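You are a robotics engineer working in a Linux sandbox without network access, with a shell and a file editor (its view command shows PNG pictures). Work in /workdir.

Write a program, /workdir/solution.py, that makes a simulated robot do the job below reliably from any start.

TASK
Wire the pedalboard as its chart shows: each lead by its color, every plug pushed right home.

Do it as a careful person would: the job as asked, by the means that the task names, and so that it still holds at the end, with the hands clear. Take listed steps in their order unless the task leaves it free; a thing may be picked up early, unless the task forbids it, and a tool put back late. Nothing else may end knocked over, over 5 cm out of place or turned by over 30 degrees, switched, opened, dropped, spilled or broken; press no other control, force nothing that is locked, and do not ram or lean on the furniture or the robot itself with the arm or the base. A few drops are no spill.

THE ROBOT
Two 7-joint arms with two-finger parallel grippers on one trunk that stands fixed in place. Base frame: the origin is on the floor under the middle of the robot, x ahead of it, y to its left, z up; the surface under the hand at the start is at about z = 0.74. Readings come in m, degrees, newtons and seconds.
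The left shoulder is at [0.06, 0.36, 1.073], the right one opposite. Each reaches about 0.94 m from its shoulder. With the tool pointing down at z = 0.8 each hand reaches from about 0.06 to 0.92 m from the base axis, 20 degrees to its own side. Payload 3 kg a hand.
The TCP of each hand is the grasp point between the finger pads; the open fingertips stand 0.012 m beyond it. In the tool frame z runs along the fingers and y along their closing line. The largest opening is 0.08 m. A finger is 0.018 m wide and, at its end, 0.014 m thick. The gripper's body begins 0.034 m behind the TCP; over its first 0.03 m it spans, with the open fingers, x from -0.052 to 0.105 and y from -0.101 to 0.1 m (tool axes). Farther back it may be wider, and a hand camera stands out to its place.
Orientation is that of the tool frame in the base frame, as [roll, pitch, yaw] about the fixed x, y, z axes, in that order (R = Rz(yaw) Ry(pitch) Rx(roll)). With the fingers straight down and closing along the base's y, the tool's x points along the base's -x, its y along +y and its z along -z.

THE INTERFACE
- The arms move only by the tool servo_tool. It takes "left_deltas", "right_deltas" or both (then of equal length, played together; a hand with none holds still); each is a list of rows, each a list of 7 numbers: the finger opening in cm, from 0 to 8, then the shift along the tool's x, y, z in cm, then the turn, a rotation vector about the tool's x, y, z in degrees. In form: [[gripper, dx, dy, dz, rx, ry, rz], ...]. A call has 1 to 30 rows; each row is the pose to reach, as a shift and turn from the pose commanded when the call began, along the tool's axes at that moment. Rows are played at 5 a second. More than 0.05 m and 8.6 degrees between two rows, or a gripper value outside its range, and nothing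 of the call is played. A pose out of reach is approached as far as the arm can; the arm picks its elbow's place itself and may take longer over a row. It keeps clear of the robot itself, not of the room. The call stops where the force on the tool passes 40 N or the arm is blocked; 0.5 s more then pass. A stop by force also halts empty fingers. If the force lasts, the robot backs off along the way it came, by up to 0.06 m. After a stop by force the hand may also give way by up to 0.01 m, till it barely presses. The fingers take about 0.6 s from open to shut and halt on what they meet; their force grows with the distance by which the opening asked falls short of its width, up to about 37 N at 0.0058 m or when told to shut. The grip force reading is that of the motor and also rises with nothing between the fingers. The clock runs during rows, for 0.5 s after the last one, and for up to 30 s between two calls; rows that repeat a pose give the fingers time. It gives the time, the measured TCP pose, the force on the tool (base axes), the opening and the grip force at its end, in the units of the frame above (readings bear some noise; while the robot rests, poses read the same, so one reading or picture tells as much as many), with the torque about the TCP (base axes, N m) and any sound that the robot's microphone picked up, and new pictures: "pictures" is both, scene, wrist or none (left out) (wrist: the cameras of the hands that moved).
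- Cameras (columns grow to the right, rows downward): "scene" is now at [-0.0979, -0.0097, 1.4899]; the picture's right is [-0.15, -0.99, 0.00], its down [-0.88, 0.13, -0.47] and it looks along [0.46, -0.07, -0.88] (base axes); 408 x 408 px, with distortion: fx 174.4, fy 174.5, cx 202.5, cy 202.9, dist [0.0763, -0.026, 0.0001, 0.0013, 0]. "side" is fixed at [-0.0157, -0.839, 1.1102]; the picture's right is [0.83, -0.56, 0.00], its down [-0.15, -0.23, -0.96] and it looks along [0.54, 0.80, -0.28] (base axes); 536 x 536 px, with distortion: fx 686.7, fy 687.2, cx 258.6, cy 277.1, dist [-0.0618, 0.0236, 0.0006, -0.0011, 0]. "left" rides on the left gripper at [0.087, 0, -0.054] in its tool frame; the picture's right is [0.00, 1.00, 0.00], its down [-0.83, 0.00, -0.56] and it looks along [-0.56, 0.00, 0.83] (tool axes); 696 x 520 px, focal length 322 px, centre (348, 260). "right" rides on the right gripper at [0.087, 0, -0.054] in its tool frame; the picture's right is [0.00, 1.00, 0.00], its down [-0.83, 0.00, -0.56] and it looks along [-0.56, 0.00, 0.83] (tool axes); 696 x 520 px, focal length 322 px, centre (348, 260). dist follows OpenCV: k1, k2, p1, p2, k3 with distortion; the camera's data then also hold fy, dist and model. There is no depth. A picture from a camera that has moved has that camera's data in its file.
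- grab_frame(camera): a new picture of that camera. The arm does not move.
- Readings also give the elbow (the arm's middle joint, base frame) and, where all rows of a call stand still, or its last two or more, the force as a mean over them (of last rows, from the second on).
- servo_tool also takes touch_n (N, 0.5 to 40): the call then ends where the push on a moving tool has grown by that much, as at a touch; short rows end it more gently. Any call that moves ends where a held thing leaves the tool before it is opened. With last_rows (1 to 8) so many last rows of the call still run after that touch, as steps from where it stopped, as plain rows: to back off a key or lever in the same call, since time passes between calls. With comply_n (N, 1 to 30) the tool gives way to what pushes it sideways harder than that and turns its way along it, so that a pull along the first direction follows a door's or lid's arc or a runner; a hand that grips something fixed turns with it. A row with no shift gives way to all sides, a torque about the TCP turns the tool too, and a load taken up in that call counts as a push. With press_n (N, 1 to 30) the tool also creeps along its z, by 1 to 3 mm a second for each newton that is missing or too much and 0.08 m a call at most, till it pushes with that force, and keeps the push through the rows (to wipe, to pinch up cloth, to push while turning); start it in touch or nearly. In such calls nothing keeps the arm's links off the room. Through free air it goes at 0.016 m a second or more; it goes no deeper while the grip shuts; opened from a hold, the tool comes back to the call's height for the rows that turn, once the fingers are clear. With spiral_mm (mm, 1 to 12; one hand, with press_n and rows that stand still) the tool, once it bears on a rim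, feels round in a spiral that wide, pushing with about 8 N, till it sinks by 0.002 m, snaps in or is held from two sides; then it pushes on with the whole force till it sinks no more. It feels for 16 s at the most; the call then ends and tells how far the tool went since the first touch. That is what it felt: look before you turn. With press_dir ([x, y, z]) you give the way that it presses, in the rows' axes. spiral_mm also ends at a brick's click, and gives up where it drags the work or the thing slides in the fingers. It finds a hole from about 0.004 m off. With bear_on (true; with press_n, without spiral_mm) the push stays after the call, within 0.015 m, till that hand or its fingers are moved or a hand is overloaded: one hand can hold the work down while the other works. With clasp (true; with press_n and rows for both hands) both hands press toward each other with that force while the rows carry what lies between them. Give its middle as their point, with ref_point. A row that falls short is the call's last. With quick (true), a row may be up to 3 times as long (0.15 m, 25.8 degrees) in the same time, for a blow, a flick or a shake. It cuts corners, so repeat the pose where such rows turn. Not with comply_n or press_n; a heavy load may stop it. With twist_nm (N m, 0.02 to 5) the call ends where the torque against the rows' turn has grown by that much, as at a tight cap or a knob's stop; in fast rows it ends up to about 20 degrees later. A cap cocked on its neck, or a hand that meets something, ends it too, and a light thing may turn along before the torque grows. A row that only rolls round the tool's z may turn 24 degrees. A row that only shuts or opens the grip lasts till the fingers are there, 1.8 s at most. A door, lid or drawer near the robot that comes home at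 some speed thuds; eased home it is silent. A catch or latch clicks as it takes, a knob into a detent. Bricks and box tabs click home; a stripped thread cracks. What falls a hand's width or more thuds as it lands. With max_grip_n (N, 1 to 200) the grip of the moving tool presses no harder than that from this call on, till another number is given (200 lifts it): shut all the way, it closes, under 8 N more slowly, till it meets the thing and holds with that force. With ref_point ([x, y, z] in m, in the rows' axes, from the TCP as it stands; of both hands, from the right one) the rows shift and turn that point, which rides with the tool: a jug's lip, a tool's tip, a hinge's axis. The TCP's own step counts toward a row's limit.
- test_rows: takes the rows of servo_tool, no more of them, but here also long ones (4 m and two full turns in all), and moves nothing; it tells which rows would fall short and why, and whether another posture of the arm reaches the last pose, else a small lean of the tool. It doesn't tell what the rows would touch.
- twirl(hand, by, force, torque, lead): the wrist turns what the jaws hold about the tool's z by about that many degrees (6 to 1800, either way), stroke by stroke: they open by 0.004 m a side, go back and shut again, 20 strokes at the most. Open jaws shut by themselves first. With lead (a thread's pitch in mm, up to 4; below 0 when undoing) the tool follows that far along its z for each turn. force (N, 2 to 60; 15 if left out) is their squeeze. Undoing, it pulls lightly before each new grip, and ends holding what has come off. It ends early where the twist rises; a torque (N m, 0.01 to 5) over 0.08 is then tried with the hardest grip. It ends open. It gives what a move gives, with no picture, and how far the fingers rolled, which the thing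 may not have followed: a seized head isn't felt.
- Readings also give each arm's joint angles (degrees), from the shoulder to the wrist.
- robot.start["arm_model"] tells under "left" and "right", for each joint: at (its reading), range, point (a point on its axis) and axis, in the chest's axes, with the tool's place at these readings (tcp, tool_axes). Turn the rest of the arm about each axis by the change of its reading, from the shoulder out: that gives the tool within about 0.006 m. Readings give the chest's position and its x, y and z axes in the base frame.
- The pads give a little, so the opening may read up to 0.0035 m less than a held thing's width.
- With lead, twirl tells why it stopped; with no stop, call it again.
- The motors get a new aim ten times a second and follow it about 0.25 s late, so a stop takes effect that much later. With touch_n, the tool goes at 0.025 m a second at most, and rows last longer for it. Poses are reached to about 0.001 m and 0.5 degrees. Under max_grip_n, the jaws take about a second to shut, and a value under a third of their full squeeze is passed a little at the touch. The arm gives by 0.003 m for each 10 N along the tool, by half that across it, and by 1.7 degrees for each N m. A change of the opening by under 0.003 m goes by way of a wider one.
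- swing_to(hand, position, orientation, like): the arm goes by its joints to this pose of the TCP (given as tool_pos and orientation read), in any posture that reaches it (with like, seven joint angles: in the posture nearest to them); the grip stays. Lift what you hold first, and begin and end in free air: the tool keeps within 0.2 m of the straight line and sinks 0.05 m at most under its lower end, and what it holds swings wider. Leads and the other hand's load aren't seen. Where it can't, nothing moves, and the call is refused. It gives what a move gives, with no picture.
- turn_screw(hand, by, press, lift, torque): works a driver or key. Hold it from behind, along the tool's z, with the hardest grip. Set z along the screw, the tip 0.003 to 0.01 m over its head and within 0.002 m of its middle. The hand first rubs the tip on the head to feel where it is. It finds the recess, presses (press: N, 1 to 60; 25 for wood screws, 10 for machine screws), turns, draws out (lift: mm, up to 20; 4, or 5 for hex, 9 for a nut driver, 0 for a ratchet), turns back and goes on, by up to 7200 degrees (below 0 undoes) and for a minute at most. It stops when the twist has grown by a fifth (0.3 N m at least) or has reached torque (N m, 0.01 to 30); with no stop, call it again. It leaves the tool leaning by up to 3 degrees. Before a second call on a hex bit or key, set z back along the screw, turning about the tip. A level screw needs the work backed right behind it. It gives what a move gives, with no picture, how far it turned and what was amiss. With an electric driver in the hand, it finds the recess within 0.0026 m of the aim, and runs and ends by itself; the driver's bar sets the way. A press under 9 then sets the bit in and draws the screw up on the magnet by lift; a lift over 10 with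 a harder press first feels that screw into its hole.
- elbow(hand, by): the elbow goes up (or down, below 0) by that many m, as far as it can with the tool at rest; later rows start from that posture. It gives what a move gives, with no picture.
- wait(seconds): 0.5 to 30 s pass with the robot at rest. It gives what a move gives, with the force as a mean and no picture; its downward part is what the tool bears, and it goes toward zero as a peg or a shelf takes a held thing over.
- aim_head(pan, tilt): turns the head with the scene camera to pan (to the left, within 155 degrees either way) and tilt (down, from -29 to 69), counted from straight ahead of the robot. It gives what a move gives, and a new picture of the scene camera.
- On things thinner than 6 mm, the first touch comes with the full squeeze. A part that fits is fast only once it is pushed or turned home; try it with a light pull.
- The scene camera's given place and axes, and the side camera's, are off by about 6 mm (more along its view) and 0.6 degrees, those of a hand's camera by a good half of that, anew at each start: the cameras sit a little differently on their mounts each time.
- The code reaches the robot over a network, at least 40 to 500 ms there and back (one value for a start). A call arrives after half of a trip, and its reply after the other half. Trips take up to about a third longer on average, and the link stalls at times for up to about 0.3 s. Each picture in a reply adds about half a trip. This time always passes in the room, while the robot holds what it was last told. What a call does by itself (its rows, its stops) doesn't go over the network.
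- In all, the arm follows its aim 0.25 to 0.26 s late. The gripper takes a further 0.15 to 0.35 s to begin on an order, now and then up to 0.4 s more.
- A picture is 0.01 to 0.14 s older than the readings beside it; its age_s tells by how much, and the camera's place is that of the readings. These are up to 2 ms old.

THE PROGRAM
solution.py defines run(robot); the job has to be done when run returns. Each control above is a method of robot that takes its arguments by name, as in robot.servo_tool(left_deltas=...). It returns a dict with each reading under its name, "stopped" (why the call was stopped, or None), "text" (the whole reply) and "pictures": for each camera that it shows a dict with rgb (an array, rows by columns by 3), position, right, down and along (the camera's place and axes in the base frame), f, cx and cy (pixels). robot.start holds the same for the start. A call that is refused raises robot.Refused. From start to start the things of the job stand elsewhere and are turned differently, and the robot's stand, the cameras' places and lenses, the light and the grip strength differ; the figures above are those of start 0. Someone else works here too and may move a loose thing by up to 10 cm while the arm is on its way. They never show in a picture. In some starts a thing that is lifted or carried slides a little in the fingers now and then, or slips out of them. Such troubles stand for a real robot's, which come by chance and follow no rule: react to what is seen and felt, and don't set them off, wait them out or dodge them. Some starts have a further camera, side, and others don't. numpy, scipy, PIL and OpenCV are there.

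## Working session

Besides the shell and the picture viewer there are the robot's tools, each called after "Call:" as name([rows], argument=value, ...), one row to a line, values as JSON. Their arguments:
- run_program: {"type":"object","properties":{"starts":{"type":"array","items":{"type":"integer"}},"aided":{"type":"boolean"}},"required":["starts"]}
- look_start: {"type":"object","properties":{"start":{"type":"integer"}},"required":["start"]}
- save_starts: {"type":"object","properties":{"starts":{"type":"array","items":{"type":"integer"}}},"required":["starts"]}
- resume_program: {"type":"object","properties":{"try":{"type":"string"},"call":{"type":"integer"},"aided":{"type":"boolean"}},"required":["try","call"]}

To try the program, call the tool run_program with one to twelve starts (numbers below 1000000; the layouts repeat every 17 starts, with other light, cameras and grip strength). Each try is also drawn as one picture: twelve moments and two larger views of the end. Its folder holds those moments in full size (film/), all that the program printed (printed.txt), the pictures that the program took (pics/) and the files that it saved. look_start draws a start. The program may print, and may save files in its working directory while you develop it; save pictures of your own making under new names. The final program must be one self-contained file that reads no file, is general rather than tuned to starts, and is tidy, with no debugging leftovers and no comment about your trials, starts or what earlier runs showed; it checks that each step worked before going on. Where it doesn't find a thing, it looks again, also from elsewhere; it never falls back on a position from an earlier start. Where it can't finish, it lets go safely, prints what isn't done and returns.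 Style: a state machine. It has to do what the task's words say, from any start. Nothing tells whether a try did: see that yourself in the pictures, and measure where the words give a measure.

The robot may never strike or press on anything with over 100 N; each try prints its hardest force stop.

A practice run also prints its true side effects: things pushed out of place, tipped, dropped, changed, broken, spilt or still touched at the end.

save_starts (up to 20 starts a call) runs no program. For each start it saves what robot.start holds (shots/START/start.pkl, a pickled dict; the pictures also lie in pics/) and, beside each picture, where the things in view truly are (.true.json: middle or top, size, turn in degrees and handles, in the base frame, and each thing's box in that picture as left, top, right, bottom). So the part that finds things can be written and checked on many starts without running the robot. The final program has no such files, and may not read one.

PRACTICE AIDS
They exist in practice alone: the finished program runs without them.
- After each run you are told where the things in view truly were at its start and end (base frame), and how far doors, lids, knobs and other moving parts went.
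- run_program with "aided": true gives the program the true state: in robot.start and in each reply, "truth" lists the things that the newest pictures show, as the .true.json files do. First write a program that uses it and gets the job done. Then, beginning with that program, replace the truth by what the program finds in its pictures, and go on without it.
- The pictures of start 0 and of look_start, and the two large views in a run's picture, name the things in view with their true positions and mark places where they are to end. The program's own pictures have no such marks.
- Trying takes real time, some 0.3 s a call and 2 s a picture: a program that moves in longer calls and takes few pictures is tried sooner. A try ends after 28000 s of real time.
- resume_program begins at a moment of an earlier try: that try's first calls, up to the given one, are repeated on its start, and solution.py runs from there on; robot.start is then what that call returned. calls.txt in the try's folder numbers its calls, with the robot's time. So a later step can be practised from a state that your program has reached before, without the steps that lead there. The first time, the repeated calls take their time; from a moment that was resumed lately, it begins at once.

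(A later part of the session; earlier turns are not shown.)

```bash
cd /workdir && cat src/d_plugs.py src/f_table.py src/e_held.py
```

```text
# ---------------------------------------------------------------- finding plugs

@dataclass(frozen=True, eq=False)
class Plug:
    """The middle of a plug's body and the way that its pin points."""
    colour: str
    centre: np.ndarray
    yaw: float
    pitch: float = 0.0
    score: float = 0.0

    @property
    def shape(self):
        return LEAD_SHAPE[self.colour]

    @property
    def axis(self):
        return direction(self.yaw, self.pitch)

    def along(self, distance):
        return self.centre + np.multiply.outer(distance, self.axis)

    @property
    def tip(self):
        return self.along(self.shape.body / 2 + self.shape.pin)

    @property
    def root(self):
        return self.along(-self.shape.body / 2 - self.shape.cone)

    def same_as(self, other):
        return (self.colour == other.colour and np.linalg.norm(self.centre - other.centre) < 0.025
                and abs(wrap(self.yaw - other.yaw)) < 60)


class Shades:
    """A picture's pixels sorted into the leads' colours, black and bare table."""

    def __init__(self, view, board, plugged):
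        self.view, self.board, self.plugged = view, board, plugged
        self.image = cv2.GaussianBlur(view.image, (0, 0), 0.6)
        light = self.image.mean(-1)
        self.chroma = np.ptp(self.image, axis=-1) / np.maximum(self.image.max(-1), 0.2)
        self.contrast = light / self.table_light(light)
        self.black = ramp(self.image.max(-1), 0.42, 0.24) * ramp(np.ptp(self.image, axis=-1), 0.17, 0.09)
        self.shares, self.cables = {}, {}

    def table_light(self, light):
        """How bright the bare table is, or would be, at each pixel."""
        coarse = light[3::6, 3::6]
        grey = ((self.chroma < 0.14) & (light > 0.35) & (self.view.free > 0))[3::6, 3::6].astype(np.float32)
        size = 2 * int(np.clip(1.6 / (self.view.eye[2] - TABLE_Z), 5, 14)) + 1
        filled = (cv2.GaussianBlur(coarse * grey, (0, 0), size / 3) + 1e-3) / (cv2.GaussianBlur(grey, (0, 0), size / 3) + 1e-3)
        return cv2.resize(ndimage.percentile_filter(np.where(grey > 0, coarse, filled), 72, size), light.shape[::-1])

    def share(self, colour):
        if colour not in self.shares:
            white = ramp(self.contrast, 1.01, 1.11) * ramp(self.chroma, 0.25, 0.15)
            self.shares[colour] = white if colour == "white" else colour_share(self.image, colour)
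        return self.shares[colour]

    def cable(self, colour):
        """How surely each pixel shows a cable of this colour. A white one shows as a thin light line."""
        if colour not in self.cables:
            share = ramp(self.share(colour), 0.3, 0.8)
            if colour == "white":
                size = 2 * int(np.clip(1.3 / (self.view.eye[2] - TABLE_Z), 3, 12)) + 1
                line = cv2.morphologyEx(self.contrast, cv2.MORPH_TOPHAT, disc(size))
                share = ramp(line, 0.08, 0.18) * ramp(self.chroma, 0.25, 0.15) * ramp(self.contrast, 0.8, 0.98)
            self.cables[colour] = (share * self.view.free).astype(np.float32)
        return self.cables[colour]

    def plug_scores(self, colour, centres, axes):
        """How well the picture shows a plug at each of these poses, from 0 to 1."""
        shape, view = LEAD_SHAPE[colour], self.view
        across = unit(np.cross(axes, centres - view.eye))

        def mean(image, alongs, sides):
            a, b = grid(alongs, sides).reshape(-1, 2).T[:, None, :, None]
            pixels = view.project(centres[:, None] + a * axes[:, None] + b * across[:, None])
            return lookup(image * view.free, pixels).mean(1)

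        share, half, radius = self.share(colour), shape.body / 2, shape.radius
        length = np.linspace(-0.8, 0.8, 6) * half
        body = mean(share, length, np.array([-0.65, 0.0, 0.65]) * radius)
        beside = mean(share, length, np.array([-1.5, 1.5]) * radius)
        ahead = mean(share, [half + 0.005], np.array([-0.8, 0.8]) * radius)
        cone = mean(self.black, -half - np.array([0.0035, 0.0055, 0.0075]), np.array([-0.4, 0.4]) * shape.cone_radius)
        cable = mean(share, -half - shape.cone - np.array([0.003, 0.006, 0.009]), [0.0])
        return np.clip(body - 0.5 * beside - 0.15 * ahead, 0, 1) * (0.3 + 0.55 * cone + 0.15 * cable)

    def outline_scores(self, colour, centres, axes):
        """How sharply the outlines of body and cone at each of these poses show, from -1 to 1."""
        shape, view = LEAD_SHAPE[colour], self.view
        sight = unit(centres - view.eye)
        across = unit(np.cross(axes, sight))
        ahead = np.cross(sight, across)
        lean = (axes * sight).sum(-1, keepdims=True)
        half, radius = shape.body / 2, shape.radius
        # Each entry: the place along the axis, sideways, and ahead as the camera sees it; the outward way.
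        flanks = [(along * half, side * radius, 0.0, side, 0.0) for along in np.linspace(-0.8, 0.8, 7) for side in (-1, 1)]
        front = [(half, radius * np.sin(a), radius * np.cos(a), 0.5 * np.sin(a), np.cos(a)) for a in (-0.9, -0.7, 0.7, 0.9)]
        back = [(-half, radius * np.sin(a), -radius * np.cos(a), 0.5 * np.sin(a), -np.cos(a)) for a in (-1.0, 1.0)]
        cone = [(-half - along * shape.cone, side * ((1 - along) * shape.cone_radius + along * shape.cable_radius), 0.0, side, 0.0)
                for along in (0.45, 0.65, 0.85) for side in (-1, 1)]
        ends = [(-half - shape.cone, 0.0, -shape.cable_radius, 0.0, -1.0), (-half, 0.0, shape.cone_radius, 0.0, 1.0)]

        def contrast(image, entries, ahead_sign=None):
            along, side, bulge, out_side, out_ahead = np.array(entries).T[:, None, :, None]
            bulge = bulge * (np.abs(lean) if ahead_sign is None else lean * ahead_sign)[:, None]
            points = centres[:, None] + along * axes[:, None] + side * across[:, None] + bulge * ahead[:, None]
            outward = out_side * across[:, None] + out_ahead * ahead[:, None]
            total = 0.0
            for step in (0.0005, 0.0012, 0.002):
                inner, outer = view.project(points - step * outward), view.project(points + step * outward)
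                shown = lookup(view.free, inner) * lookup(view.free, outer)
                total = total + (lookup(image, inner) - lookup(image, outer)) * shown
            return total.mean(1) / 3

        share = self.share(colour)
        return (0.4 * contrast(share, flanks) + 0.15 * contrast(share, front + back) + 0.25 * contrast(self.black, cone)
                + 0.1 * contrast(self.black, ends[:1], -1) + 0.1 * contrast(self.black, ends[1:], 1))

    def best_plug(self, colour, centre, shifts, yaws):
        """The best of the poses around `centre` on a level grid."""
        poses = grid(shifts, shifts, [0.0], yaws).reshape(-1, 4)
        centres = centre + poses[:, :3]
        scores = self.plug_scores(colour, centres, direction(poses[:, 3], 0 * poses[:, 3]).T)
        best = scores.argmax()
        return Plug(colour, centres[best], wrap(poses[best, 3]), 0.0, float(scores[best]))

    def chequer(self):
        """Points a millimetre apart on the table before the board, and their pixels."""
        points = self.board.to_base(grid(np.arange(-0.42, 0.0, 0.001), np.arange(-0.52, 0.52, 0.001), [0.006 - JACK_HEIGHT])[:, :, 0])
        return points, self.view.project(points).astype(np.float32)

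    def plugs(self, colour):
        """The plugs of this colour that lie before the board."""
        shape = LEAD_SHAPE[colour]
        points, pixels = self.chequer
        share = lookup(self.share(colour) * self.beside_board, pixels)
        spot = disc(int(1500 * shape.radius) | 1).astype(np.float32)
        thick = cv2.filter2D(share, -1, spot / spot.sum())
        labels, _ = ndimage.label(thick > 0.72)
        found = []
        for index, box in enumerate(ndimage.find_objects(labels), 1):
            spots = points[box][labels[box] == index]
            if 8 < len(spots) < 1500:
                rough = self.best_plug(colour, spots.mean(0), np.arange(-0.009, 0.0091, 0.003), np.arange(0.0, 360.0, 10.0))
                found.append(self.best_plug(colour, rough.centre, np.arange(-0.003, 0.0031, 0.00075),
                                            rough.yaw + np.arange(-9.0, 9.1, 1.5)))
        return [plug for plug in found if plug.score > 0.45]

    def beside_board(self):
        """0 where the picture shows the fingers, the pedals or a plug in its jack, else 1."""
        board, plugged, mask = self.board, self.plugged, self.view.free.copy()
        boxes = [grid([-0.004, 0.13], [-0.28, 0.28], [-0.022, PEDAL_TOP])]
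        boxes += [grid([-JACKS[index][2].body - 0.002, 0.0], JACK_Y[index] + [-0.008, 0.008], [-0.007, 0.007]) for index in plugged]
        for corners in boxes:
            pixels = np.clip(self.view.project(board.to_base(corners.reshape(-1, 3))), -1e5, 1e5)
            cv2.fillConvexPoly(mask, cv2.convexHull(pixels.astype(np.int32)), 0)
        return mask


def merge_plugs(plugs):
    """Keeps the clearest of the sightings that are of one and the same plug."""
    kept = []
    for plug in sorted(plugs, key=lambda plug: -plug.score):
        if not any(plug.same_as(other) for other in kept):
            kept.append(plug)
    return kept


def triangulate(plug, pictures, spread):
    """The pose near `plug` that fits all these pictures best; `spread` is how far it may lie."""
    start = np.r_[plug.centre, plug.yaw, plug.pitch]
    steps = grid(*[[0.0, -1.0, 1.0]] * 5).reshape(-1, 5)
    best = np.zeros(5)
    for size in (0.6, 0.6, 0.4, 0.4, 0.25, 0.25, 0.15, 0.15, 0.08):
        trials = best + size * steps
        poses = start + trials * spread
        axes = direction(poses[:, 3], poses[:, 4]).T
        scores = np.mean([shades.outline_scores(plug.colour, poses[:, :3], axes) for shades in pictures], 0)
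        lowest = poses[:, 2] - np.abs(axes[:, 2]) * plug.shape.body / 2 - plug.shape.radius
        best = trials[(scores - 0.004 * (trials ** 2).sum(1) - 20 * np.maximum(TABLE_Z - lowest, 0)).argmax()]
    pose = start + best * spread
    score = max(shades.plug_scores(plug.colour, pose[None, :3], direction(*pose[3:])[None])[0] for shades in pictures)
    return Plug(plug.colour, pose[:3], pose[3], pose[4], float(score))


def stands_out(pictures, jack):
    """How far the plug in this jack stands out of it; None if it doesn't show."""
    board, colour, shape = pictures[0].board, pictures[0].plugged[jack], JACKS[jack][2]
    outs = np.arange(-0.002, shape.pin, 0.0005)
    centres = board.jack(jack) - np.outer(shape.body / 2 - SINKS_IN + outs, board.axes[:, 0])
    scores = np.max([shades.outline_scores(colour, centres, np.tile(board.axes[:, 0], (len(outs), 1))) for shades in pictures], 0)
    return float(outs[scores.argmax()]) if scores.max() > 0.4 else None


# ---------------------------------------------------------------- what lies on the table

CELL = 0.001
MAP_X, MAP_Y = np.arange(-0.38, 0.0, CELL), np.arange(-0.48, 0.48, CELL)
TRACE_STEP = 0.005
RAISED_REACH = {1: 0.115, 2: 0.165}


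class Table:
    """The loose plugs before the board, and maps of the cables, drawn in the board's frame."""

    def __init__(self, pictures):
        self.pictures = pictures
        self.board, self.plugged = pictures[0].board, pictures[0].plugged
        self.points = self.board.to_base(grid(MAP_X, MAP_Y, [0.003 - JACK_HEIGHT])[:, :, 0])
        self.pixels = [shades.view.project(self.points) for shades in pictures]
        self.nearest = np.argmin([np.linalg.norm((self.points - shades.view.eye)[..., :2], axis=-1) - lookup(shades.view.free, pixels)
                                  for shades, pixels in zip(pictures, self.pixels)], 0)
        self.lying = {colour: self.mosaic([shades.cable(colour) * shades.beside_board for shades in pictures]) for colour in LEAD_SHAPE}
        self.raised = self.raised_cables()
        self.plugs = {}

    def mosaic(self, images):
        return np.choose(self.nearest, [lookup(image.astype(np.float32), pixels) for image, pixels in zip(images, self.pixels)])

    def cells(self, points):
        return (self.board.to_board(points)[..., 1::-1] - [MAP_Y[0], MAP_X[0]]) / CELL

    def at(self, chart, points):
        """The values of a map at these points."""
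        cells = self.cells(points)
        return lookup(chart, cells.reshape(-1, cells.shape[-2], 2)).reshape(cells.shape[:-1] + chart.shape[2:])

    def raised_cables(self):
        """For each lead that is plugged in, where all pictures allow its cable to stand above the table."""
        ends = collections.Counter(self.plugged.values())
        raised = {colour: np.zeros_like(self.lying[colour]) for colour in ends}
        absent = {colour: [(1 - cv2.dilate(shades.cable(colour) * shades.beside_board, disc(3))) * shades.view.free
                           for shades in self.pictures] for colour in ends}
        rows = MAP_X > -RAISED_REACH[2]
        for height in np.arange(0.008, 0.045, 0.004) if ends else ():
            pixels = [shades.view.project(self.points[rows] + height * UP) for shades in self.pictures]
            shown = np.max([lookup(shades.view.free, where) for shades, where in zip(self.pictures, pixels)], 0)
            for colour, count in ends.items():
                there = shown * (1 - np.max([lookup(image, where) for image, where in zip(absent[colour], pixels)], 0))
                raised[colour][rows] = np.maximum(raised[colour][rows], there * (MAP_X[rows, None] > -RAISED_REACH[count]))
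        return raised

    def margin(self):
        """How far each spot lies within the grey table top; below 0 outside it."""
        bare = self.mosaic([(shades.chroma < 0.16) * (shades.image.mean(-1) > 0.45) * shades.view.free for shades in self.pictures])
        bare = cv2.morphologyEx((bare > 0.5).astype(np.uint8), cv2.MORPH_OPEN, disc(7))
        bare[np.ix_(MAP_X > -0.17, np.abs(MAP_Y) < 0.27)] = 1
        labels, _ = ndimage.label(cv2.morphologyEx(bare, cv2.MORPH_CLOSE, np.ones((41, 41))))
        top = ndimage.binary_fill_holes(labels == labels[-1, len(MAP_Y) // 2]).astype(np.uint8)
        return CELL * (cv2.distanceTransform(top, cv2.DIST_L2, 3) - cv2.distanceTransform(1 - top, cv2.DIST_L2, 3))

    def find_plugs(self, colour, count):
        """Notes the clearest plugs of this colour on the table, `count` at the most."""
        found = merge_plugs([plug for shades in self.pictures for plug in shades.plugs(colour)]) if count else []
        self.plugs[colour] = [plug for plug in found if self.at(self.margin, plug.centre[None])[0] > -0.025][:count]

    def trace(self, colour, start, yaw, length):
        """Follows a cable from `start`, in steps of TRACE_STEP, for as long as it shows."""
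        ridge = cv2.GaussianBlur(self.lying[colour], (0, 0), 1.2)
        bends = np.arange(-40.0, 40.1, 4.0)
        points, unseen = [np.array([start[0], start[1], TABLE_Z + 0.003])], 0
        while len(points) * TRACE_STEP < length and unseen < 6:
            ways = direction(yaw + bends, 0 * bends).T
            ahead = points[-1] + np.array([0.8, 1.3, 1.8])[:, None] * TRACE_STEP * ways[:, None]
            scores = self.at(ridge, ahead).mean(1) - 0.002 * np.abs(bends)
            unseen = 0 if scores.max() > 0.25 else unseen + 1
            yaw += 0.0 if unseen else bends[scores.argmax()]
            points.append(points[-1] + TRACE_STEP * direction(yaw))
        return np.array(points[:len(points) - unseen])

    def cable_of(self, plug):
        return self.trace(plug.colour, plug.root, plug.yaw + 180.0, CABLE_LENGTH[plug.colour])

    def plug_at_end(self, colour, cable):
        """A stand-in, with no score, for a plug that doesn't show: it lies where its cable ends."""
        shape = LEAD_SHAPE[colour]
        yaw = bearing(cable[-1] - cable[-4]) if len(cable) > 3 else 0.0
        return Plug(colour, cable[-1] + (shape.cone + shape.body / 2) * direction(yaw), yaw)

    def cable_from(self, jack):
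        """The cable that leaves the plug in this jack."""
        colour, shape = self.plugged[jack], JACKS[jack][2]
        root = self.board.to_base([-shape.body - shape.cone, JACK_Y[jack], 0.0])
        eye = min((shades.view.eye for shades in self.pictures), key=lambda eye: np.linalg.norm(eye - root))
        start = eye + (root - eye) * (eye[2] - TABLE_Z) / (eye[2] - root[2])
        return self.trace(colour, start, self.board.yaw + 180.0, 1.1 * CABLE_LENGTH[colour])

    def stroke(self, chart, start, end, radius, value):
        cv2.line(chart, *(tuple(map(int, np.round(self.cells(point)))) for point in (start, end)), value, int(round(2 * radius / CELL)))

    def obstacles(self, plug):
        """A map of what may be in the way of this plug, in three layers: other plugs, lying cables, raised cables."""
        solid = np.zeros_like(self.lying[plug.colour])
        for other in itertools.chain(*self.plugs.values()):
            if not other.same_as(plug):
                shape = other.shape
                self.stroke(solid, *other.along(np.array([-1, 1]) * (shape.body / 2 - 0.003)), shape.radius, 1.0)
                self.stroke(solid, other.root, other.along(shape.body / 2 + shape.pin - 0.002), shape.pin_radius, 1.0)
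        white = self.lying["white"].copy()
        self.stroke(white, plug.along(plug.shape.body / 2), plug.tip, plug.shape.pin_radius + 0.002, 0.0)
        lying, raised = (np.max([0 * solid, *(chart for colour, chart in charts.items() if colour != plug.colour)], 0)
                         for charts in ({**self.lying, "white": white}, self.raised))
        return np.dstack([solid, lying, raised])

    @functools.lru_cache(maxsize=1)
    def crowding(self, plug, doubt):
        """A map of how hard it would be to pick this plug up if it came to lie within about `doubt` of each spot."""
        obstacles = cv2.dilate((cv2.blur(self.obstacles(plug), (3, 3)) > 0.5).astype(np.uint8), disc(41))
        cost = obstacles @ np.float32([5.0, 1.5, 5.0]) + 12.0 * ramp(self.margin, 0.03, 0.0)
        return cv2.GaussianBlur(cost.astype(np.float32), (0, 0), doubt / CELL)


# ---------------------------------------------------------------- the plug in the fingers

GAMMA = 2.2
HOLD_SPREAD = np.array([0.002, 0.0005, 0.0015, 3.0])
WIDER = np.array([0.0, 0.0008, 0.0])


def hold_frame(holds):
    """The centre and axis, in the tool frame, of plugs held as (ahead, aside, deep, pitch)."""
    ahead, aside, deep, pitch = np.moveaxis(np.asarray(holds), -1, 0)
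    pitch = np.radians(pitch)
    return np.stack([-ahead, aside, deep], -1), np.stack([-np.cos(pitch), 0 * pitch, -np.sin(pitch)], -1)


def hold_pixels(view, holds, marks):
    """Pixels of marks on held plugs: (along the axis, radius, angle from the side that faces the camera)."""
    centre, axis = hold_frame(holds)
    across = unit(np.cross(axis, centre - view.camera.place))
    facing = np.cross(axis, across)
    along, radius, angle = np.array(marks).T[..., None]
    spokes = np.cos(np.radians(angle)) * facing[..., None, :] + np.sin(np.radians(angle)) * across[..., None, :]
    return view.project(view.tcp + (centre[..., None, :] + along * axis[..., None, :] + radius * spokes) @ view.axes.T)


def plug_edges(shape):
    """Marks on a held plug's edges, and for each whether the lead's colour lies inside or outside it."""
    half = shape.body / 2
    edges = [(-half, shape.cone_radius, angle, -1) for angle in np.linspace(-85, 85, 11)]
    edges += [(-half - shape.cone, shape.cable_radius, angle, 1) for angle in np.linspace(-70, 70, 7)]
    for side in (-1, 1):
        edges += [(half - shape.rounding, shape.radius, side * angle, 1) for angle in (32, 42, 52, 62, 72)]
        edges += [(1.2 * shape.rounding - half, shape.radius, side * angle, 1) for angle in (85, 95, 105, 115)]
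        edges += [(-half - share * shape.cone, (1 - share) * shape.cone_radius + share * (shape.cable_radius + 0.00075), side * 92, 0)
                  for share in (0.45, 0.6, 0.75, 0.9)]
    return np.array(edges)[:, :3], np.array(edges)[:, 3]


def rough_hold(view, colour, expected):
    """The hold, on a coarse grid, whose edges part the lead's colour from the rest best."""
    marks, inside = plug_edges(LEAD_SHAPE[colour])
    share = cv2.GaussianBlur(near_share(view.image, colour), (0, 0), 1.2)
    holds = grid(np.arange(-0.016, 0.0201, 0.001), [0.0], np.arange(-0.008, 0.0171, 0.001),
                 expected[3] + np.arange(-30.0, 31.0, 3.0)).reshape(-1, 4)
    inner, outer = (lookup(share, hold_pixels(view, holds, marks[inside != 0] + side * WIDER)) for side in (-1, 1))
    scores = ((inner - outer) * inside[inside != 0]).mean(1)
    return holds[(scores - 0.006 * np.linalg.norm((holds - expected) / HOLD_SPREAD, axis=1)).argmax()]


def measure_hold(view, colour, expected):
    """How the plug sits in the fingers, and the share of its edges that show where they then should."""
    marks, _ = plug_edges(LEAD_SHAPE[colour])
    light = view.image ** GAMMA
    hold = rough_hold(view, colour, expected)
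    for reach in (3.0, 2.0, 1.5, 1.5):
        pixels = hold_pixels(view, hold, marks)
        normals = unit(hold_pixels(view, hold, marks + WIDER) - pixels)
        offsets = np.arange(-reach, reach + 0.01, 0.1)
        outer, inner = (lookup(light, pixels[:, None] + (offsets + gap)[:, None] * normals[:, None]) for gap in (0.8, -0.8))
        peak = np.linalg.norm(outer - inner, axis=-1).argmax(1)
        step = np.linalg.norm(outer ** (1 / GAMMA) - inner ** (1 / GAMMA), axis=-1)[np.arange(len(peak)), peak]
        weights = ramp(step, 0.03, 0.15) * (peak > 0) * (peak < len(offsets) - 1)
        edges = pixels + offsets[peak, None] * normals

        def misses(x):
            off = ((hold_pixels(view, expected + x * HOLD_SPREAD, marks) - edges) * normals).sum(1)
            return np.r_[weights * off / 0.3, x]

        fit = least_squares(misses, (hold - expected) / HOLD_SPREAD, loss="soft_l1")
        hold = expected + fit.x * HOLD_SPREAD
    return hold, float((np.abs(fit.fun[:-4]) < 2.5 * weights).mean())


def near_share(image, colour):
    """Like colour_share, but also for white where it stands against the dark pads."""
    if colour == "white":
        return ramp(image.min(-1), 0.2, 0.45) * ramp(np.ptp(image, axis=-1), 0.3, 0.2)
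    return colour_share(image, colour)


def over_pads(view, but=None):
    """How much of either dark finger pad is hidden by cables, other than that of the colour `but`."""
    outline = np.r_[grid(np.linspace(-0.001, 0.009, 12), [-0.0075])[:, 0], grid([0.009], np.linspace(-0.007, 0.003, 12))[:, 0]]
    hidden = []
    for side in (-1, 1):
        points = [[(x, side * (view.opening / 2 + y), z) for x, z in outline] for y in np.linspace(0.003, 0.006, 4)]
        image = lookup(view.image, view.project(view.tcp + np.array(points) @ view.axes.T))
        shares = [ramp(image.min(-1), 0.38, 0.5) if colour == "white" else colour_share(image, colour)
                  for colour in LEAD_SHAPE if colour != but]
        hidden.append(float(np.maximum.reduce(shares).mean()))
    return max(hidden)
```

```bash
cd /workdir && for s in 7 10 11; do echo "== $s"; python3 tools/brief.py 015_start$s | cut -c1-330; done; cat tools/maps.py tools/plan.py; ls runs/015_start10 runs/015_start10/film | head -40
```

```text
== 7
##### 015_start7
 62: L blue 8 (d142 y-169 h6 yaw-85 p0 s0.97) [body skew0 tilt4 open27 behind2 z14 cost0.0] fit[body skew0 tilt2 open27 behind2 z14 cost0.0] shut 12.2 h(0.8 6.3 -2.).98 h(0.9 6.2 -1.5).95 P30/17*
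 seats{8: -2.0} 139: L blue 4 (d178 y180 h6 yaw91 p0 s1.00) [body skew0 tilt4 open27 behind2 z15 cost0.0] fit[body skew0 tilt2 open27 behind2 z14 cost0.0] shut 12.0 h(2. 5.7 -2.1).93 h(2.3 5.9 -2.).93 P30/16*
 seats{8: -2.0} 212: L green 11 (d115 y212 h6 yaw92 p0 s0.92) [body skew0 tilt4 open27 behind2 z15 cost0.0] fit[body skew0 tilt0 open27 behind2 z14 cost0.0] down True [2.1 0.7 1.7] [-0.3 0.8 0.6] shut 12.1 h(1.4 8.4 -1.1).86 h(1.6 8.2 -0.3).98 P31/20*
 304: L green 10 INDIRECT (d212 y-289 h6 yaw-135 p0 s0.98) [body skew0 tilt4 open27 behind2 z15 cost0.0] !! swing refused left it found no way there; nothing moved fit[body skew0 tilt-2 open27 behind2 z14 cost0.0] shut 12.0 h(1.7 5.4 -3.7).93 LAY_DOWN place [-170. -75.] 90.0 2.5
 seats{8: -2.0} 377: R green 10 (d177 y-74 h6 yaw108 p0 s1.00) [body skew0 tilt4 open21 behind6 z15 cost0.8] fit[body skew0 tilt-5 open27 behind2 z17 cost1.5] shut 12.1 h(2.3 9.5 -1.8).93 h(2.3 9.4 -1.).93 P30/17*
 seats{8: -2.0} 451: R white 3 (d198 y98 h6 yaw91 p0 s0.98) [body skew0 tilt4 open25 behind2 z14 cost0.0] fit[body skew0 tilt3 open25 behind2 z14 cost0.0] shut 9.6 h(2.3 6.8 3.3).70 h(1.5 8. -2.7).00 spiral 8.5 [-6.5 -1.7 0.1] snap
 seats{8: -2.0} 528: L white 7 (d197 y-136 h6 yaw-106 p0 s0.99) [body skew0 tilt4 open25 behind2 z14 cost0.0] fit[body skew0 tilt3 open25 behind2 z14 cost0.0] shut 9.8 h(2.2 12.9 -7.).50 LAY_DOWN place [-210. -105.] -70.0 0.6
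 587: L white 7 (d210 y-108 h6 yaw-93 p0 s1.00) [body skew0 tilt4 open25 behind2 z15 cost0.0] fit[body skew0 tilt3 open25 behind2 z14 cost0.0] shut 9.6 h(3.1 8.2 -3.4).93 h(3.5 8.2 -2.4).95 spiral 8.7 [-6.3 1.2 1.4] snap
 663: L orange 2 (d236 y-32 h6 yaw-91 p0 s1.00) [body skew0 tilt4 open27 behind2 z15 cost0.0] fit[body skew0 tilt2 open27 behind2 z14 cost0.0] shut 12.2 h(0.3 7.9 -2.9).93 h(0.6 8. -2.3).00 P31/19*
 seats{3: 2.0, 2: -2.0} 747: L orange 1 (d191 y271 h6 yaw121 p0 s0.99) [body skew12 tilt4 open32 behind2 z15 cost0.5] fit[body skew0 tilt1 open27 behind2 z14 cost0.0] shut 12.0 lifted True 12.0 over 0.50 [0.1 -0. -0.6] PUT_BACK FAILED risen True over 0.79 risen True over 0.47
 seats{3: 3.0} 809: L white 3 (d15 y118 h46 yaw0 p0 s0.00) [seated skew0 tilt4 open16 behind3 z50 cost0.0] shut 10.1 P10/12 P10/21 P12/25 P14/26
 seats{8: -2.0, 7: 2.0, 2: -2.0} 851: L white 3 (d12 y118 h46 yaw0 p0 s0.00) [seated skew0 tilt4 open16 behind3 z50 cost0.0] shut 9.8 P10/19 P11/27
 890: L orange 1 (d191 y272 h6 yaw121 p0 s0.99) [body skew24 tilt4 open38 behind1 z15 cost1.0] fit[body skew24 tilt0 open38 behind1 z14 cost1.0] shut 12.4 h(-1.4 4.3 -8.5).70 h(-0.4 4.8 -8.1).89 P31/16*
 seats{8: -2.0, 2: -2.0, 1: -2.0} 965: R purple 5 INDIRECT (d79 y70 h6 yaw94 p0 s0.97) [rake skew0 tilt24 open0 behind39 z17 cost4.5] cable 0.65 [-0.5 0. 0.] RAKE
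 seats{8: -2.0, 7: 3.5, 1: -2.0} 1005: L white 7 (d15 y-38 h46 yaw0 p0 s0.00) [seated skew0 tilt4 open16 behind3 z50 cost0.0] shut 10.0 P9/22 P10/24 P13/26
 seats{2: -2.0, 1: -2.0} 1042: L white 7 (d13 y-38 h46 yaw0 p0 s0.00) [seated skew0 tilt4 open16 behind3 z50 cost0.0] shut 9.8 P10/19 P11/24 P13/26 P15/27
 seats{8: -2.0, 1: -2.0} 1084: R purple 9 INDIRECT (d58 y-263 h6 yaw-76 p0 s0.91) [rake skew0 tilt24 open0 behind39 z17 cost4.5] cable 0.62 [0. 0. 0.] RAKE
 seats{1: -2.0} 1124: L red 12 (d132 y-157 h6 yaw-86 p0 s0.90) [body skew-43 tilt4 open45 behind4 z17 cost4.5] fit[body skew-43 tilt4 open45 behind4 z17 cost4.5] shut 8.7 lifted False 0.1 over 0.00 [-1.3 1. 4.8] FAILED
 seats{1: -2.0} 1165: L red 12 (d125 y-155 h6 yaw-48 p0 s0.90) [body skew-34 tilt4 open35 behind5 z15 cost2.2] fit[body skew-34 tilt4 open41 behind5 z15 cost1.6] shut 9.8 h(6.2 6.9 -4.3).84 h(6.6 7.2 -3.6).91 P11/20*
 seats{1: -2.0} 1250: R red 6 (d187 y-4 h6 yaw51 p0 s1.00) [body skew0 tilt4 open25 behind2 z15 cost0.0] fit[body skew0 tilt2 open25 behind2 z14 cost0.0] shut 9.4 h(3.1 8. -1.7).89 h(2.9 7.6 -1.1).98 P10/19*
 seats{2: -2.0, 1: -2.0} 1322: L purple 9 INDIRECT (d124 y-266 h6 yaw-101 p0 s0.92) [cable skew0 tilt4 open17 behind49 z14 cost5.0] cable 0.68 [-0.5 0. 0.] shut 2.7 LAY_DOWN place [-150. -240.] -90.0 0.6
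 seats{8: -2.0, 2: -2.0, 1: -2.0} 1372: R purple 5 (d119 y102 h6 yaw85 p0 s0.85) [body skew0 tilt14 open16 behind-2 z16 cost5.8] fit (d119 y102 h6 yaw84 p-3 s0.58) None FAILED
 seats{2: -2.0, 1: -2.0} 1397: R purple 5 (d119 y102 h6 yaw87 p0 s0.84) [body skew-51 tilt4 open52 behind-5 z14 cost2.7] fit[body skew-51 tilt3 open52 behind-5 z14 cost7.1] shut 9.6 h(3. 8.5 -2.7).70 h(2.7 8.2 -1.7).95 spiral 8.5 [-6.6 -1. 2.] snap
 seats{8: -2.0, 2: -2.0, 1: -2.0, 5: 3.0} 1469: L purple 5 (d15 y38 h46 yaw0 p0 s0.00) [seated skew0 tilt4 open16 behind3 z50 cost0.0] shut 10.1 P10/13 P10/21 P11/27
 end 1501
== 10
##### 015_start10
 62: L green 11 (d58 y199 h6 yaw85 p0 s0.91) [body skew64 tilt14 open71 behind-3 z15 cost2.9] fit[body skew64 tilt14 open71 behind-3 z15 cost2.9] shut 12.7 h(10.7 5. -6.2).39 LAY_DOWN place [-90. 210.] 10.0 0.8
 119: L orange 1 (d211 y192 h6 yaw95 p0 s1.00) [body skew0 tilt4 open27 behind2 z14 cost0.0] fit[body skew0 tilt2 open27 behind2 z13 cost0.0] shut 12.5 h(2.2 6.4 -2.6).95 h(2. 6.3 -2.6).00 spiral 12.0 [-5.8 0.2 -0.3] P30/18*
 seats{1: -2.0} 198: R orange 2 INDIRECT (d246 y193 h6 yaw182 p0 s0.99) [body skew0 tilt4 open27 behind2 z14 cost0.0] !! swing refused right it found no way there; nothing moved fit[body skew0 tilt-3 open27 behind2 z14 cost0.0] shut 12.6 h(1.1 6.4 -7.7).89 LAY_DOWN place [-210. 165.] -150.0 2.3
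 seats{1: -2.0} 265: L orange 2 (d240 y158 h6 yaw-159 p0 s0.99) [body skew34 tilt4 open44 behind1 z14 cost1.4] !! move failed in move hover None {'left': array([-22. , 4.6, 70.7, 0.2, -6. , -0.2])} {'left': array([-127., -12., 133., 138., -164., -33., -23.])} FAILED
 seats{1: -2.0} 294: L orange 2 (d240 y158 h6 yaw-159 p0 s0.98) [body skew-58 tilt4 open62 behind-2 z14 cost2.3] fit[body skew-24 tilt-1 open38 behind1 z13 cost1.0] shut 12.2 h(-1.6 5.4 -9.7).80 h(-1.6 5.4 -9.6).98 P30/20*
 seats{1: -2.0, 2: -2.0} 371: R purple 9 (d73 y-298 h6 yaw-95 p0 s0.80) [body skew12 tilt4 open29 behind2 z14 cost0.5] fit[body skew12 tilt2 open29 behind2 z14 cost0.5] shut 10.1 h(2. 7.2 -3.2).82 h(2.2 7. -2.).98 P10/17*
 seats{1: -2.0, 2: -2.0} 468: L purple 5 (d50 y90 h6 yaw27 p0 s1.00) [body skew0 tilt24 open25 behind2 z16 cost0.6] fit[body skew0 tilt21 open25 behind2 z16 cost0.6] shut 9.9 h(1.3 11.2 -21.).82 h(-0.2 10.1 -21.2).86 spiral 6.2 [-7. 0.4 1.4] snap
 seats{1: -2.0, 5: 2.0} 534: L blue 4 (d175 y189 h6 yaw99 p0 s1.00) [body skew0 tilt4 open27 behind2 z14 cost0.0] fit[body skew0 tilt1 open27 behind2 z13 cost0.0] shut 12.4 h(2.5 6.7 -1.3).95 h(2.5 7. -1.2).00 P31/20*
 seats{1: -2.0, 5: 2.5} 608: L purple 5 (d14 y38 h46 yaw0 p0 s0.00) [seated skew0 tilt4 open16 behind3 z50 cost0.0] shut 10.3 P10/18 P10/22 P13/23 P16/23
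 seats{1: -2.0, 2: -2.0} 648: L purple 5 (d13 y38 h46 yaw0 p0 s0.00) [seated skew0 tilt4 open16 behind3 z50 cost0.0] shut 10.0 P10/18 P12/23 P15/23 P17/24
 seats{1: -2.0, 2: -2.0} 690: L blue 8 (d166 y-118 h6 yaw-54 p0 s1.00) [body skew0 tilt4 open27 behind2 z17 cost1.5] fit[body skew0 tilt2 open27 behind2 z16 cost1.5] down True [0.6 -0.1 -0.4] [0.3 -1.6 1.6] shut 12.2 h(2.8 9. -3.8).98 h(3. 8.9 -3.2).00 P30/17*
 seats{1: -2.0, 2: -2.0} 763: L red 12 (d123 y-150 h6 yaw-92 p0 s0.95) [body skew0 tilt4 open25 behind2 z14 cost0.0] fit[body skew0 tilt1 open25 behind2 z13 cost0.0] shut 10.1 h(2.1 7.1 -1.7).95 h(1.9 6.7 -1.4).00 P10/22*
 seats{1: -2.0, 2: -2.0} 836: L red 6 (d136 y129 h6 yaw85 p0 s0.87) [body skew0 tilt4 open25 behind2 z17 cost8.5] fit[body skew0 tilt3 open25 behind-2 z17 cost3.1] shut 3.8 LAY_DOWN place [-210. 60.] 70.0 2.1
 seats{1: -2.0} 895: L red 6 (d137 y124 h6 yaw86 p0 s1.00) [body skew0 tilt4 open25 behind2 z14 cost0.2] fit[body skew0 tilt3 open25 behind2 z14 cost0.2] shut 10.0 h(1.4 8.6 -2.2).89 h(1. 8.3 -2.4).00 P10/18*
 seats{1: -2.0, 2: -2.0, 5: 2.0} 965: L green 11 (d7 y497 h6 yaw8 p0 s0.56) [body skew-34 tilt4 open44 behind-3 z14 cost1.6] FAILED
 seats{1: -2.0, 2: -2.0} 984: L white 7 (d187 y-224 h6 yaw-96 p0 s0.87) [body skew0 tilt4 open25 behind2 z14 cost0.0] fit[body skew0 tilt2 open25 behind2 z13 cost0.0] shut 10.1 h(2.9 9.1 -2.).95 h(2.3 8.5 -2.1).98 P10/18*
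 seats{1: -2.0, 2: -2.0} 1054: L white 3 (d176 y152 h6 yaw64 p0 s0.98) [body skew0 tilt4 open25 behind2 z14 cost0.0] fit[body skew0 tilt2 open25 behind2 z13 cost0.0] shut 9.9 h(2.4 7.1 -1.6).98 h(2.4 7.2 -1.8).00 P10/21*
 seats{1: -2.0, 2: -2.0} 1120: L green 11 (d7 y498 h6 yaw8 p0 s0.55) [body skew-51 tilt4 open52 behind-1 z14 cost2.1] FAILED
 seats{1: -2.0, 3: 2.5} 1138: L white 3 (d14 y118 h46 yaw0 p0 s0.00) [seated skew0 tilt4 open16 behind3 z50 cost0.0] shut 9.8 P8/20 P11/22 P14/23 P17/25 risen False over 0.04 !! move failed in move withdraw stopped in row 2 (left hand): the force on the tool passed its limit at 40 N (the readings are from after the stop); t rise
 seats{1: -2.0, 2: -2.0} 1184: L white 3 (d13 y118 h46 yaw0 p0 s0.00) [seated skew0 tilt4 open16 behind3 z50 cost0.0] shut 10.0 P9/19 P10/23 P14/23 P16/23 risen False over 0.06
 seats{2: -2.0, 3: 2.5} 1228: L white 3 (d14 y118 h46 yaw0 p0 s0.00) [seated skew0 tilt4 open16 behind3 z50 cost0.0] shut 9.6 P8/23 P11/23 P14/23 P17/24
 seats{1: -2.0, 2: -2.0} 1269: L green 11 (d7 y513 h6 yaw62 p0 s0.50) [body skew0 tilt4 open27 behind2 z14 cost0.0] FAILED
 seats{1: -2.0, 2: -2.0, 3: 2.0} 1287: L green 11 (d7 y513 h6 yaw63 p0 s0.52) [body skew-24 tilt4 open38 behind1 z14 cost1.0] FAILED
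 seats{1: -2.0, 3: 2.0} 1306: L green 11 (d8 y513 h6 yaw62 p0 s0.50) [body skew24 tilt4 open38 behind1 z14 cost1.0] FAILED
 end 1316
== 11
##### 015_start11
 58: R green 11 (d123 y223 h6 yaw93 p0 s0.88) [body skew0 tilt4 open27 behind2 z14 cost0.0] fit[body skew0 tilt1 open27 behind2 z13 cost0.0] shut 12.5 h(0.3 7. -1.9).84 h(0.7 6.8 -1.).93 spiral 20.2 [-3.8 -3.1 0.2] P32/14*
 145: R green 10 (d149 y-51 h6 yaw98 p0 s0.94) [body skew0 tilt4 open27 behind2 z17 cost1.5] fit[body skew0 tilt-3 open27 behind2 z17 cost1.5] shut 12.2 h(2.2 10.2 -1.4).89 h(2.5 10.1 -0.4).93 P31/17*
 212: R blue 8 INDIRECT (d38 y-109 h6 yaw-82 p0 s1.00) [rake skew0 tilt24 open0 behind63 z16 cost4.8] cable 0.88 [0. 0. 0.] RAKE
 253: R red 12 (d128 y-132 h6 yaw-82 p0 s1.00) [body skew0 tilt4 open25 behind2 z17 cost2.5] fit[body skew0 tilt3 open25 behind2 z17 cost2.5] shut 9.8 h(3.6 11. -3.).91 h(3.4 10.6 -2.5).00 P10/19*
 317: R red 6 (d162 y115 h6 yaw93 p0 s1.00) [body skew0 tilt4 open25 behind2 z14 cost0.0] fit[body skew0 tilt2 open25 behind2 z14 cost0.0] shut 9.8 h(1.3 9.3 -2.7).95 h(1.4 9.1 -1.4).93 spiral 9.2 [-6.6 -1.4 1.1] snap
 388: R purple 9 (d131 y-244 h6 yaw-100 p0 s0.71) [body skew0 tilt4 open25 behind2 z14 cost0.0] fit[body skew0 tilt1 open25 behind2 z13 cost0.1] shut 10.2 h(1. 7.4 -2.1).89 h(0.9 7.1 -1.2).98 spiral 8.5 [-6.9 0.2 1.2] snap
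 495: R purple 5 (d97 y92 h6 yaw8 p0 s0.97) [body skew0 tilt4 open25 behind2 z14 cost0.0] fit[body skew0 tilt4 open25 behind2 z14 cost0.0] shut 9.9 h(1.6 7.7 -4.8).66 h(2. 7.6 -3.2).75 P10/19*
 556: L orange 2 (d236 y17 h6 yaw-88 p0 s1.00) [body skew0 tilt4 open27 behind2 z17 cost1.5] fit[body skew0 tilt4 open27 behind2 z17 cost1.5] shut 12.2 h(2. 10.1 -4.9).91 h(2. 9.9 -4.4).95 P31/19*
 seats{6: 2.0, 2: -2.0} 630: R orange 1 (d225 y225 h6 yaw146 p0 s1.00) [body skew0 tilt4 open27 behind2 z14 cost0.0] fit[body skew0 tilt-5 open27 behind2 z14 cost0.0] shut 12.3 h(4.4 5. 1.1).91 h(4.6 5.1 1.4).98 P30/13*
 seats{2: -2.0, 1: -2.0} 702: R white 3 (d217 y115 h6 yaw92 p0 s0.99) [body skew0 tilt4 open25 behind2 z14 cost0.0] fit[body skew0 tilt2 open25 behind2 z14 cost0.0] shut 9.7 h(2.4 4.7 13.2).61 LAY_DOWN place [-190. 90.] 70.0 0.3
 seats{5: 2.0, 2: -2.0, 1: -2.0} 751: R white 3 (d189 y90 h6 yaw71 p0 s0.93) [body skew0 tilt4 open25 behind2 z14 cost0.0] fit[body skew0 tilt2 open25 behind2 z14 cost0.0] shut 9.9 h(2.3 8.1 -1.5).89 h(1.9 7.6 -1.2).91 spiral 9.8 [-6.7 -1.2 0.2] snap
 seats{2: -2.0, 1: -2.0} 819: L white 7 (d217 y-125 h6 yaw-113 p0 s0.97) [body skew0 tilt4 open25 behind2 z14 cost0.0] fit[body skew0 tilt2 open25 behind2 z14 cost0.0] shut 9.9 h(1.5 9.7 -2.2).89 h(1.3 9.2 -1.6).95 spiral 8.8 [-6.3 0.8 1.4] snap
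 seats{5: 2.0, 2: -2.0, 1: -2.0} 889: R blue 8 INDIRECT (d89 y-110 h6 yaw-91 p0 s0.95) [cable skew-51 tilt24 open47 behind53 z16 cost10.4] cable 0.83 [0. 0. 0.] down True [1.3 0.1 1.9] [0.6 -0.3 2.3] shut 1.9 LAY_DOWN place [-180. -75.] -50.0 0.9 conveyed False 1.8 [4.7 0.2 -2.8] PUT_BACK FAILED
 seats{1: -2.0, 7: None} 934: L blue 4 (d82 y246 h6 yaw92 p0 s1.00) [body skew58 tilt24 open62 behind-2 z16 cost9.5] fit[body skew58 tilt24 open61 behind2 z16 cost3.6] shut 6.1 LAY_DOWN place [-120. 240.] 30.0 0.4
 seats{2: -2.0, 1: -2.0, 7: None} 989: L blue 8 INDIRECT (d108 y-55 h6 yaw-50 p0 s0.68) [cable skew0 tilt4 open18 behind93 z14 cost5.3] cable 0.83 [-1. 0. 0.] shut 3.5 LAY_DOWN place [-180. -45.] -50.0 0.6
 seats{7: None} 1036: L blue 8 (d189 y-62 h6 yaw-51 p0 s0.99) [body skew0 tilt4 open27 behind2 z14 cost0.0] fit[body skew0 tilt1 open27 behind2 z14 cost0.0] shut 12.5 h(1.8 7.1 -1.3).82 h(1.4 6.9 -1.6).98 P31/21*
 seats{1: -2.0, 7: 6.0, 8: -2.0} 1100: L white 7 (d18 y-38 h46 yaw0 p0 s0.00) [seated skew0 tilt4 open16 behind3 z50 cost0.0] FAILED
 seats{9: 2.0, 7: 6.0} 1109: L white 7 (d18 y-38 h46 yaw0 p0 s0.00) [seated skew0 tilt4 open16 behind3 z50 cost0.0] FAILED
 seats{9: 2.0, 2: -2.0, 1: -2.0, 7: 5.5, 8: -2.0} 1118: L white 7 (d17 y-38 h46 yaw0 p0 s0.00) [seated skew0 tilt4 open16 behind3 z50 cost0.0] FAILED
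 seats{2: -2.0, 1: -2.0, 7: 6.5, 8: -2.0} 1127: L white 7 (d18 y-38 h46 yaw0 p0 s0.00) [seated skew0 tilt4 open16 behind3 z50 cost0.0] FAILED
 seats{9: 2.0, 2: -2.0, 1: -2.0, 7: 6.0} 1135: L white 7 (d18 y-38 h46 yaw0 p0 s0.00) [seated skew0 tilt4 open16 behind3 z50 cost0.0] FAILED
 seats{9: 2.0, 2: -2.0, 1: -2.0, 7: 5.5, 8: -2.0} 1144: L white 7 (d17 y-38 h46 yaw0 p0 s0.00) [seated skew0 tilt4 open16 behind3 z50 cost0.0] FAILED
 seats{9: 2.0, 2: -2.0, 1: -2.0, 7: 5.5, 8: -2.0} 1154: L white 7 (d17 y-38 h46 yaw0 p0 s0.00) [seated skew0 tilt4 open16 behind3 z50 cost0.0] FAILED
 seats{2: -2.0, 1: -2.0, 7: 6.0, 8: -2.0} 1161: L white 7 (d18 y-38 h46 yaw0 p0 s0.00) [seated skew0 tilt4 open16 behind3 z50 cost0.0] FAILED
 end 1166
"""maps.py RUN [t0-t1] [cols] [mm per px]: top-down maps of the surveys of a run"""
import sys; sys.path.insert(0,'/workdir/tools')
from dev import *
def ortho(views,b,step=0.0014):
    pts=b.to_base(grid(np.arange(0.03,-0.30,-step),np.arange(0.38,-0.40,-step),[0.008-JACK_HEIGHT])[:,:,0])
    out=np.zeros(pts.shape,np.float32); best=np.full(pts.shape[:2],9.0)
    for v in views:
        im,ok=v.sample(pts,cv2.GaussianBlur(v.image,(0,0),0.5)); d=np.linalg.norm(pts-v.eye,axis=-1)+5*(~ok); m=d<best; out[m]=im[m]; best[m]=d[m]
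    return np.clip(255*(out/1.45)**.85,0,255).astype(np.uint8)
def maps(run,t0=0,t1=1e9,step=0.0014):
    cams,V=run_views(run); G={}
    for v in V:
        if v.tag in('survey','finish','look_over','check') and t0<=v.time<=t1: G.setdefault(round(v.time),[]).append(v)
    ims=[]
    for t,g in G.items():
        im=ortho(g,Board(*g[0].extra['board']),step); cv2.putText(im,'%s %d'%(run.split('start')[-1],t),(4,im.shape[0]-6),0,0.5,(255,255,0),2); ims.append(im)
    return ims
if __name__=='__main__':
    t0,t1=map(float,sys.argv[2].split('-')) if len(sys.argv)>2 else (0,1e9)
    ims=[i for r in sys.argv[1].split(',') for i in maps(r,t0,t1,float(sys.argv[4])/1000 if len(sys.argv)>4 else 0.002)]
    save('a',tile(ims,int(sys.argv[3]) if len(sys.argv)>3 else 4))
"""plan.py RUN t [t ...]: plans offline from the survey at that time and draws the maps"""
import sys; sys.path.insert(0,'/workdir/tools')
from dev import *
from maps import ortho
def load(run,t):
    cams,V=run_views(run); S=[v for v in V if v.tag=='survey']; t=min(S,key=lambda v:abs(v.time-t)).time
    views=[v for v in S if v.time==t]; ex=views[0].extra; board=Board(*ex['board'])
    model=pickle.load(open(sorted(glob.glob(f'/workdir/runs/{run}*'))[0]+'/model.pkl','rb'))
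    chains={h:Chain(model[h],np.array([0,0,1.0731]),np.eye(3)) for h in HANDS}
    return views,ex,board,chains
def draw(table,views,errand=None,step=0.0014):
    im=np.ascontiguousarray(ortho(views,table.board,step))
    P=lambda p:(lambda q:(int((0.38-q[1])/step),int((0.03-q[0])/step)))(table.board.to_board(p))
    pts=table.board.to_base(grid(np.arange(0.03,-0.30,-step),np.arange(0.38,-0.40,-step),[0.])[:,:,0])
    m=table.at(table.margin,pts); im[np.abs(m)<0.001]=(255,0,255)
    if table.raised:
        r=table.at(np.max(list(table.raised.values()),0),pts)>0.5; im[r]=im[r]//2+np.uint8([120,120,0])
    for p in itertools.chain(*table.plugs.values()):
        cv2.line(im,P(p.root),P(p.tip),(0,255,255),1)
        for q in table.cable_of(p)[::2]: cv2.circle(im,P(q),0,(0,0,0),-1)
    if errand:
        g=errand.grasp
        for s in (-1,1):
            c=[g.pose.position+turn('z',g.pose.yaw)@[x,s*(g.opening/2+y),0] for x,y in((-.009,0),(.009,0),(.009,.014),(-.009,.014))]
            cv2.polylines(im,[np.array([P(q) for q in c])],True,(255,0,0),1)
    return im
if __name__=='__main__':
    ims=[]
    for a in sys.argv[1:]:
        run,t=a.split(':'); views,ex,board,chains=load(run,float(t)); t0=time.time()
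        QUIET[0]=len(sys.argv)>3
        table=Table([Shades(v,board,ex['plugged']) for v in views]); t1=time.time()
        pl=Planner(table,ex['wiring'],chains,[]); t2=time.time(); e=pl.next_errand(); t3=time.time(); QUIET[0]=False
        print(a,'%.1f %.1f %.1f'%(t1-t0,t2-t1,t3-t2),e and (e.hand,e.plug.colour,e.jack,e.direct,plug_text(board,e.plug),grasp_text(e.grasp)))
        if e:
            e.hold=np.array([e.grasp.behind,0,0.007,-4]); e.origin=e.grasp.pose
            if e.direct: pl.way(e,e.grasp.pose.at_height(CARRY_Z),at_jack(board,e.jack,0.06).at_height(CARRY_Z),True)
            else: pl.resting_place(e,e.grasp.pose)
        im=draw(table,views,e); cv2.putText(im,a,(4,im.shape[0]-6),0,0.5,(255,255,0),2); ims.append(im)
    save('a',tile(ims,min(3,len(ims))))
runs/015_start10:
calls.txt
film
film.png
log.txt
model.pkl
pics
printed.txt
solution.py
views.pkl

runs/015_start10/film:
00_0s.png
01_40s.png
02_84s.png
03_130s.png
04_193s.png
05_292s.png
06_477s.png
07_659s.png
08_863s.png
09_1008s.png
10_1179s.png
11_1320s.png
```

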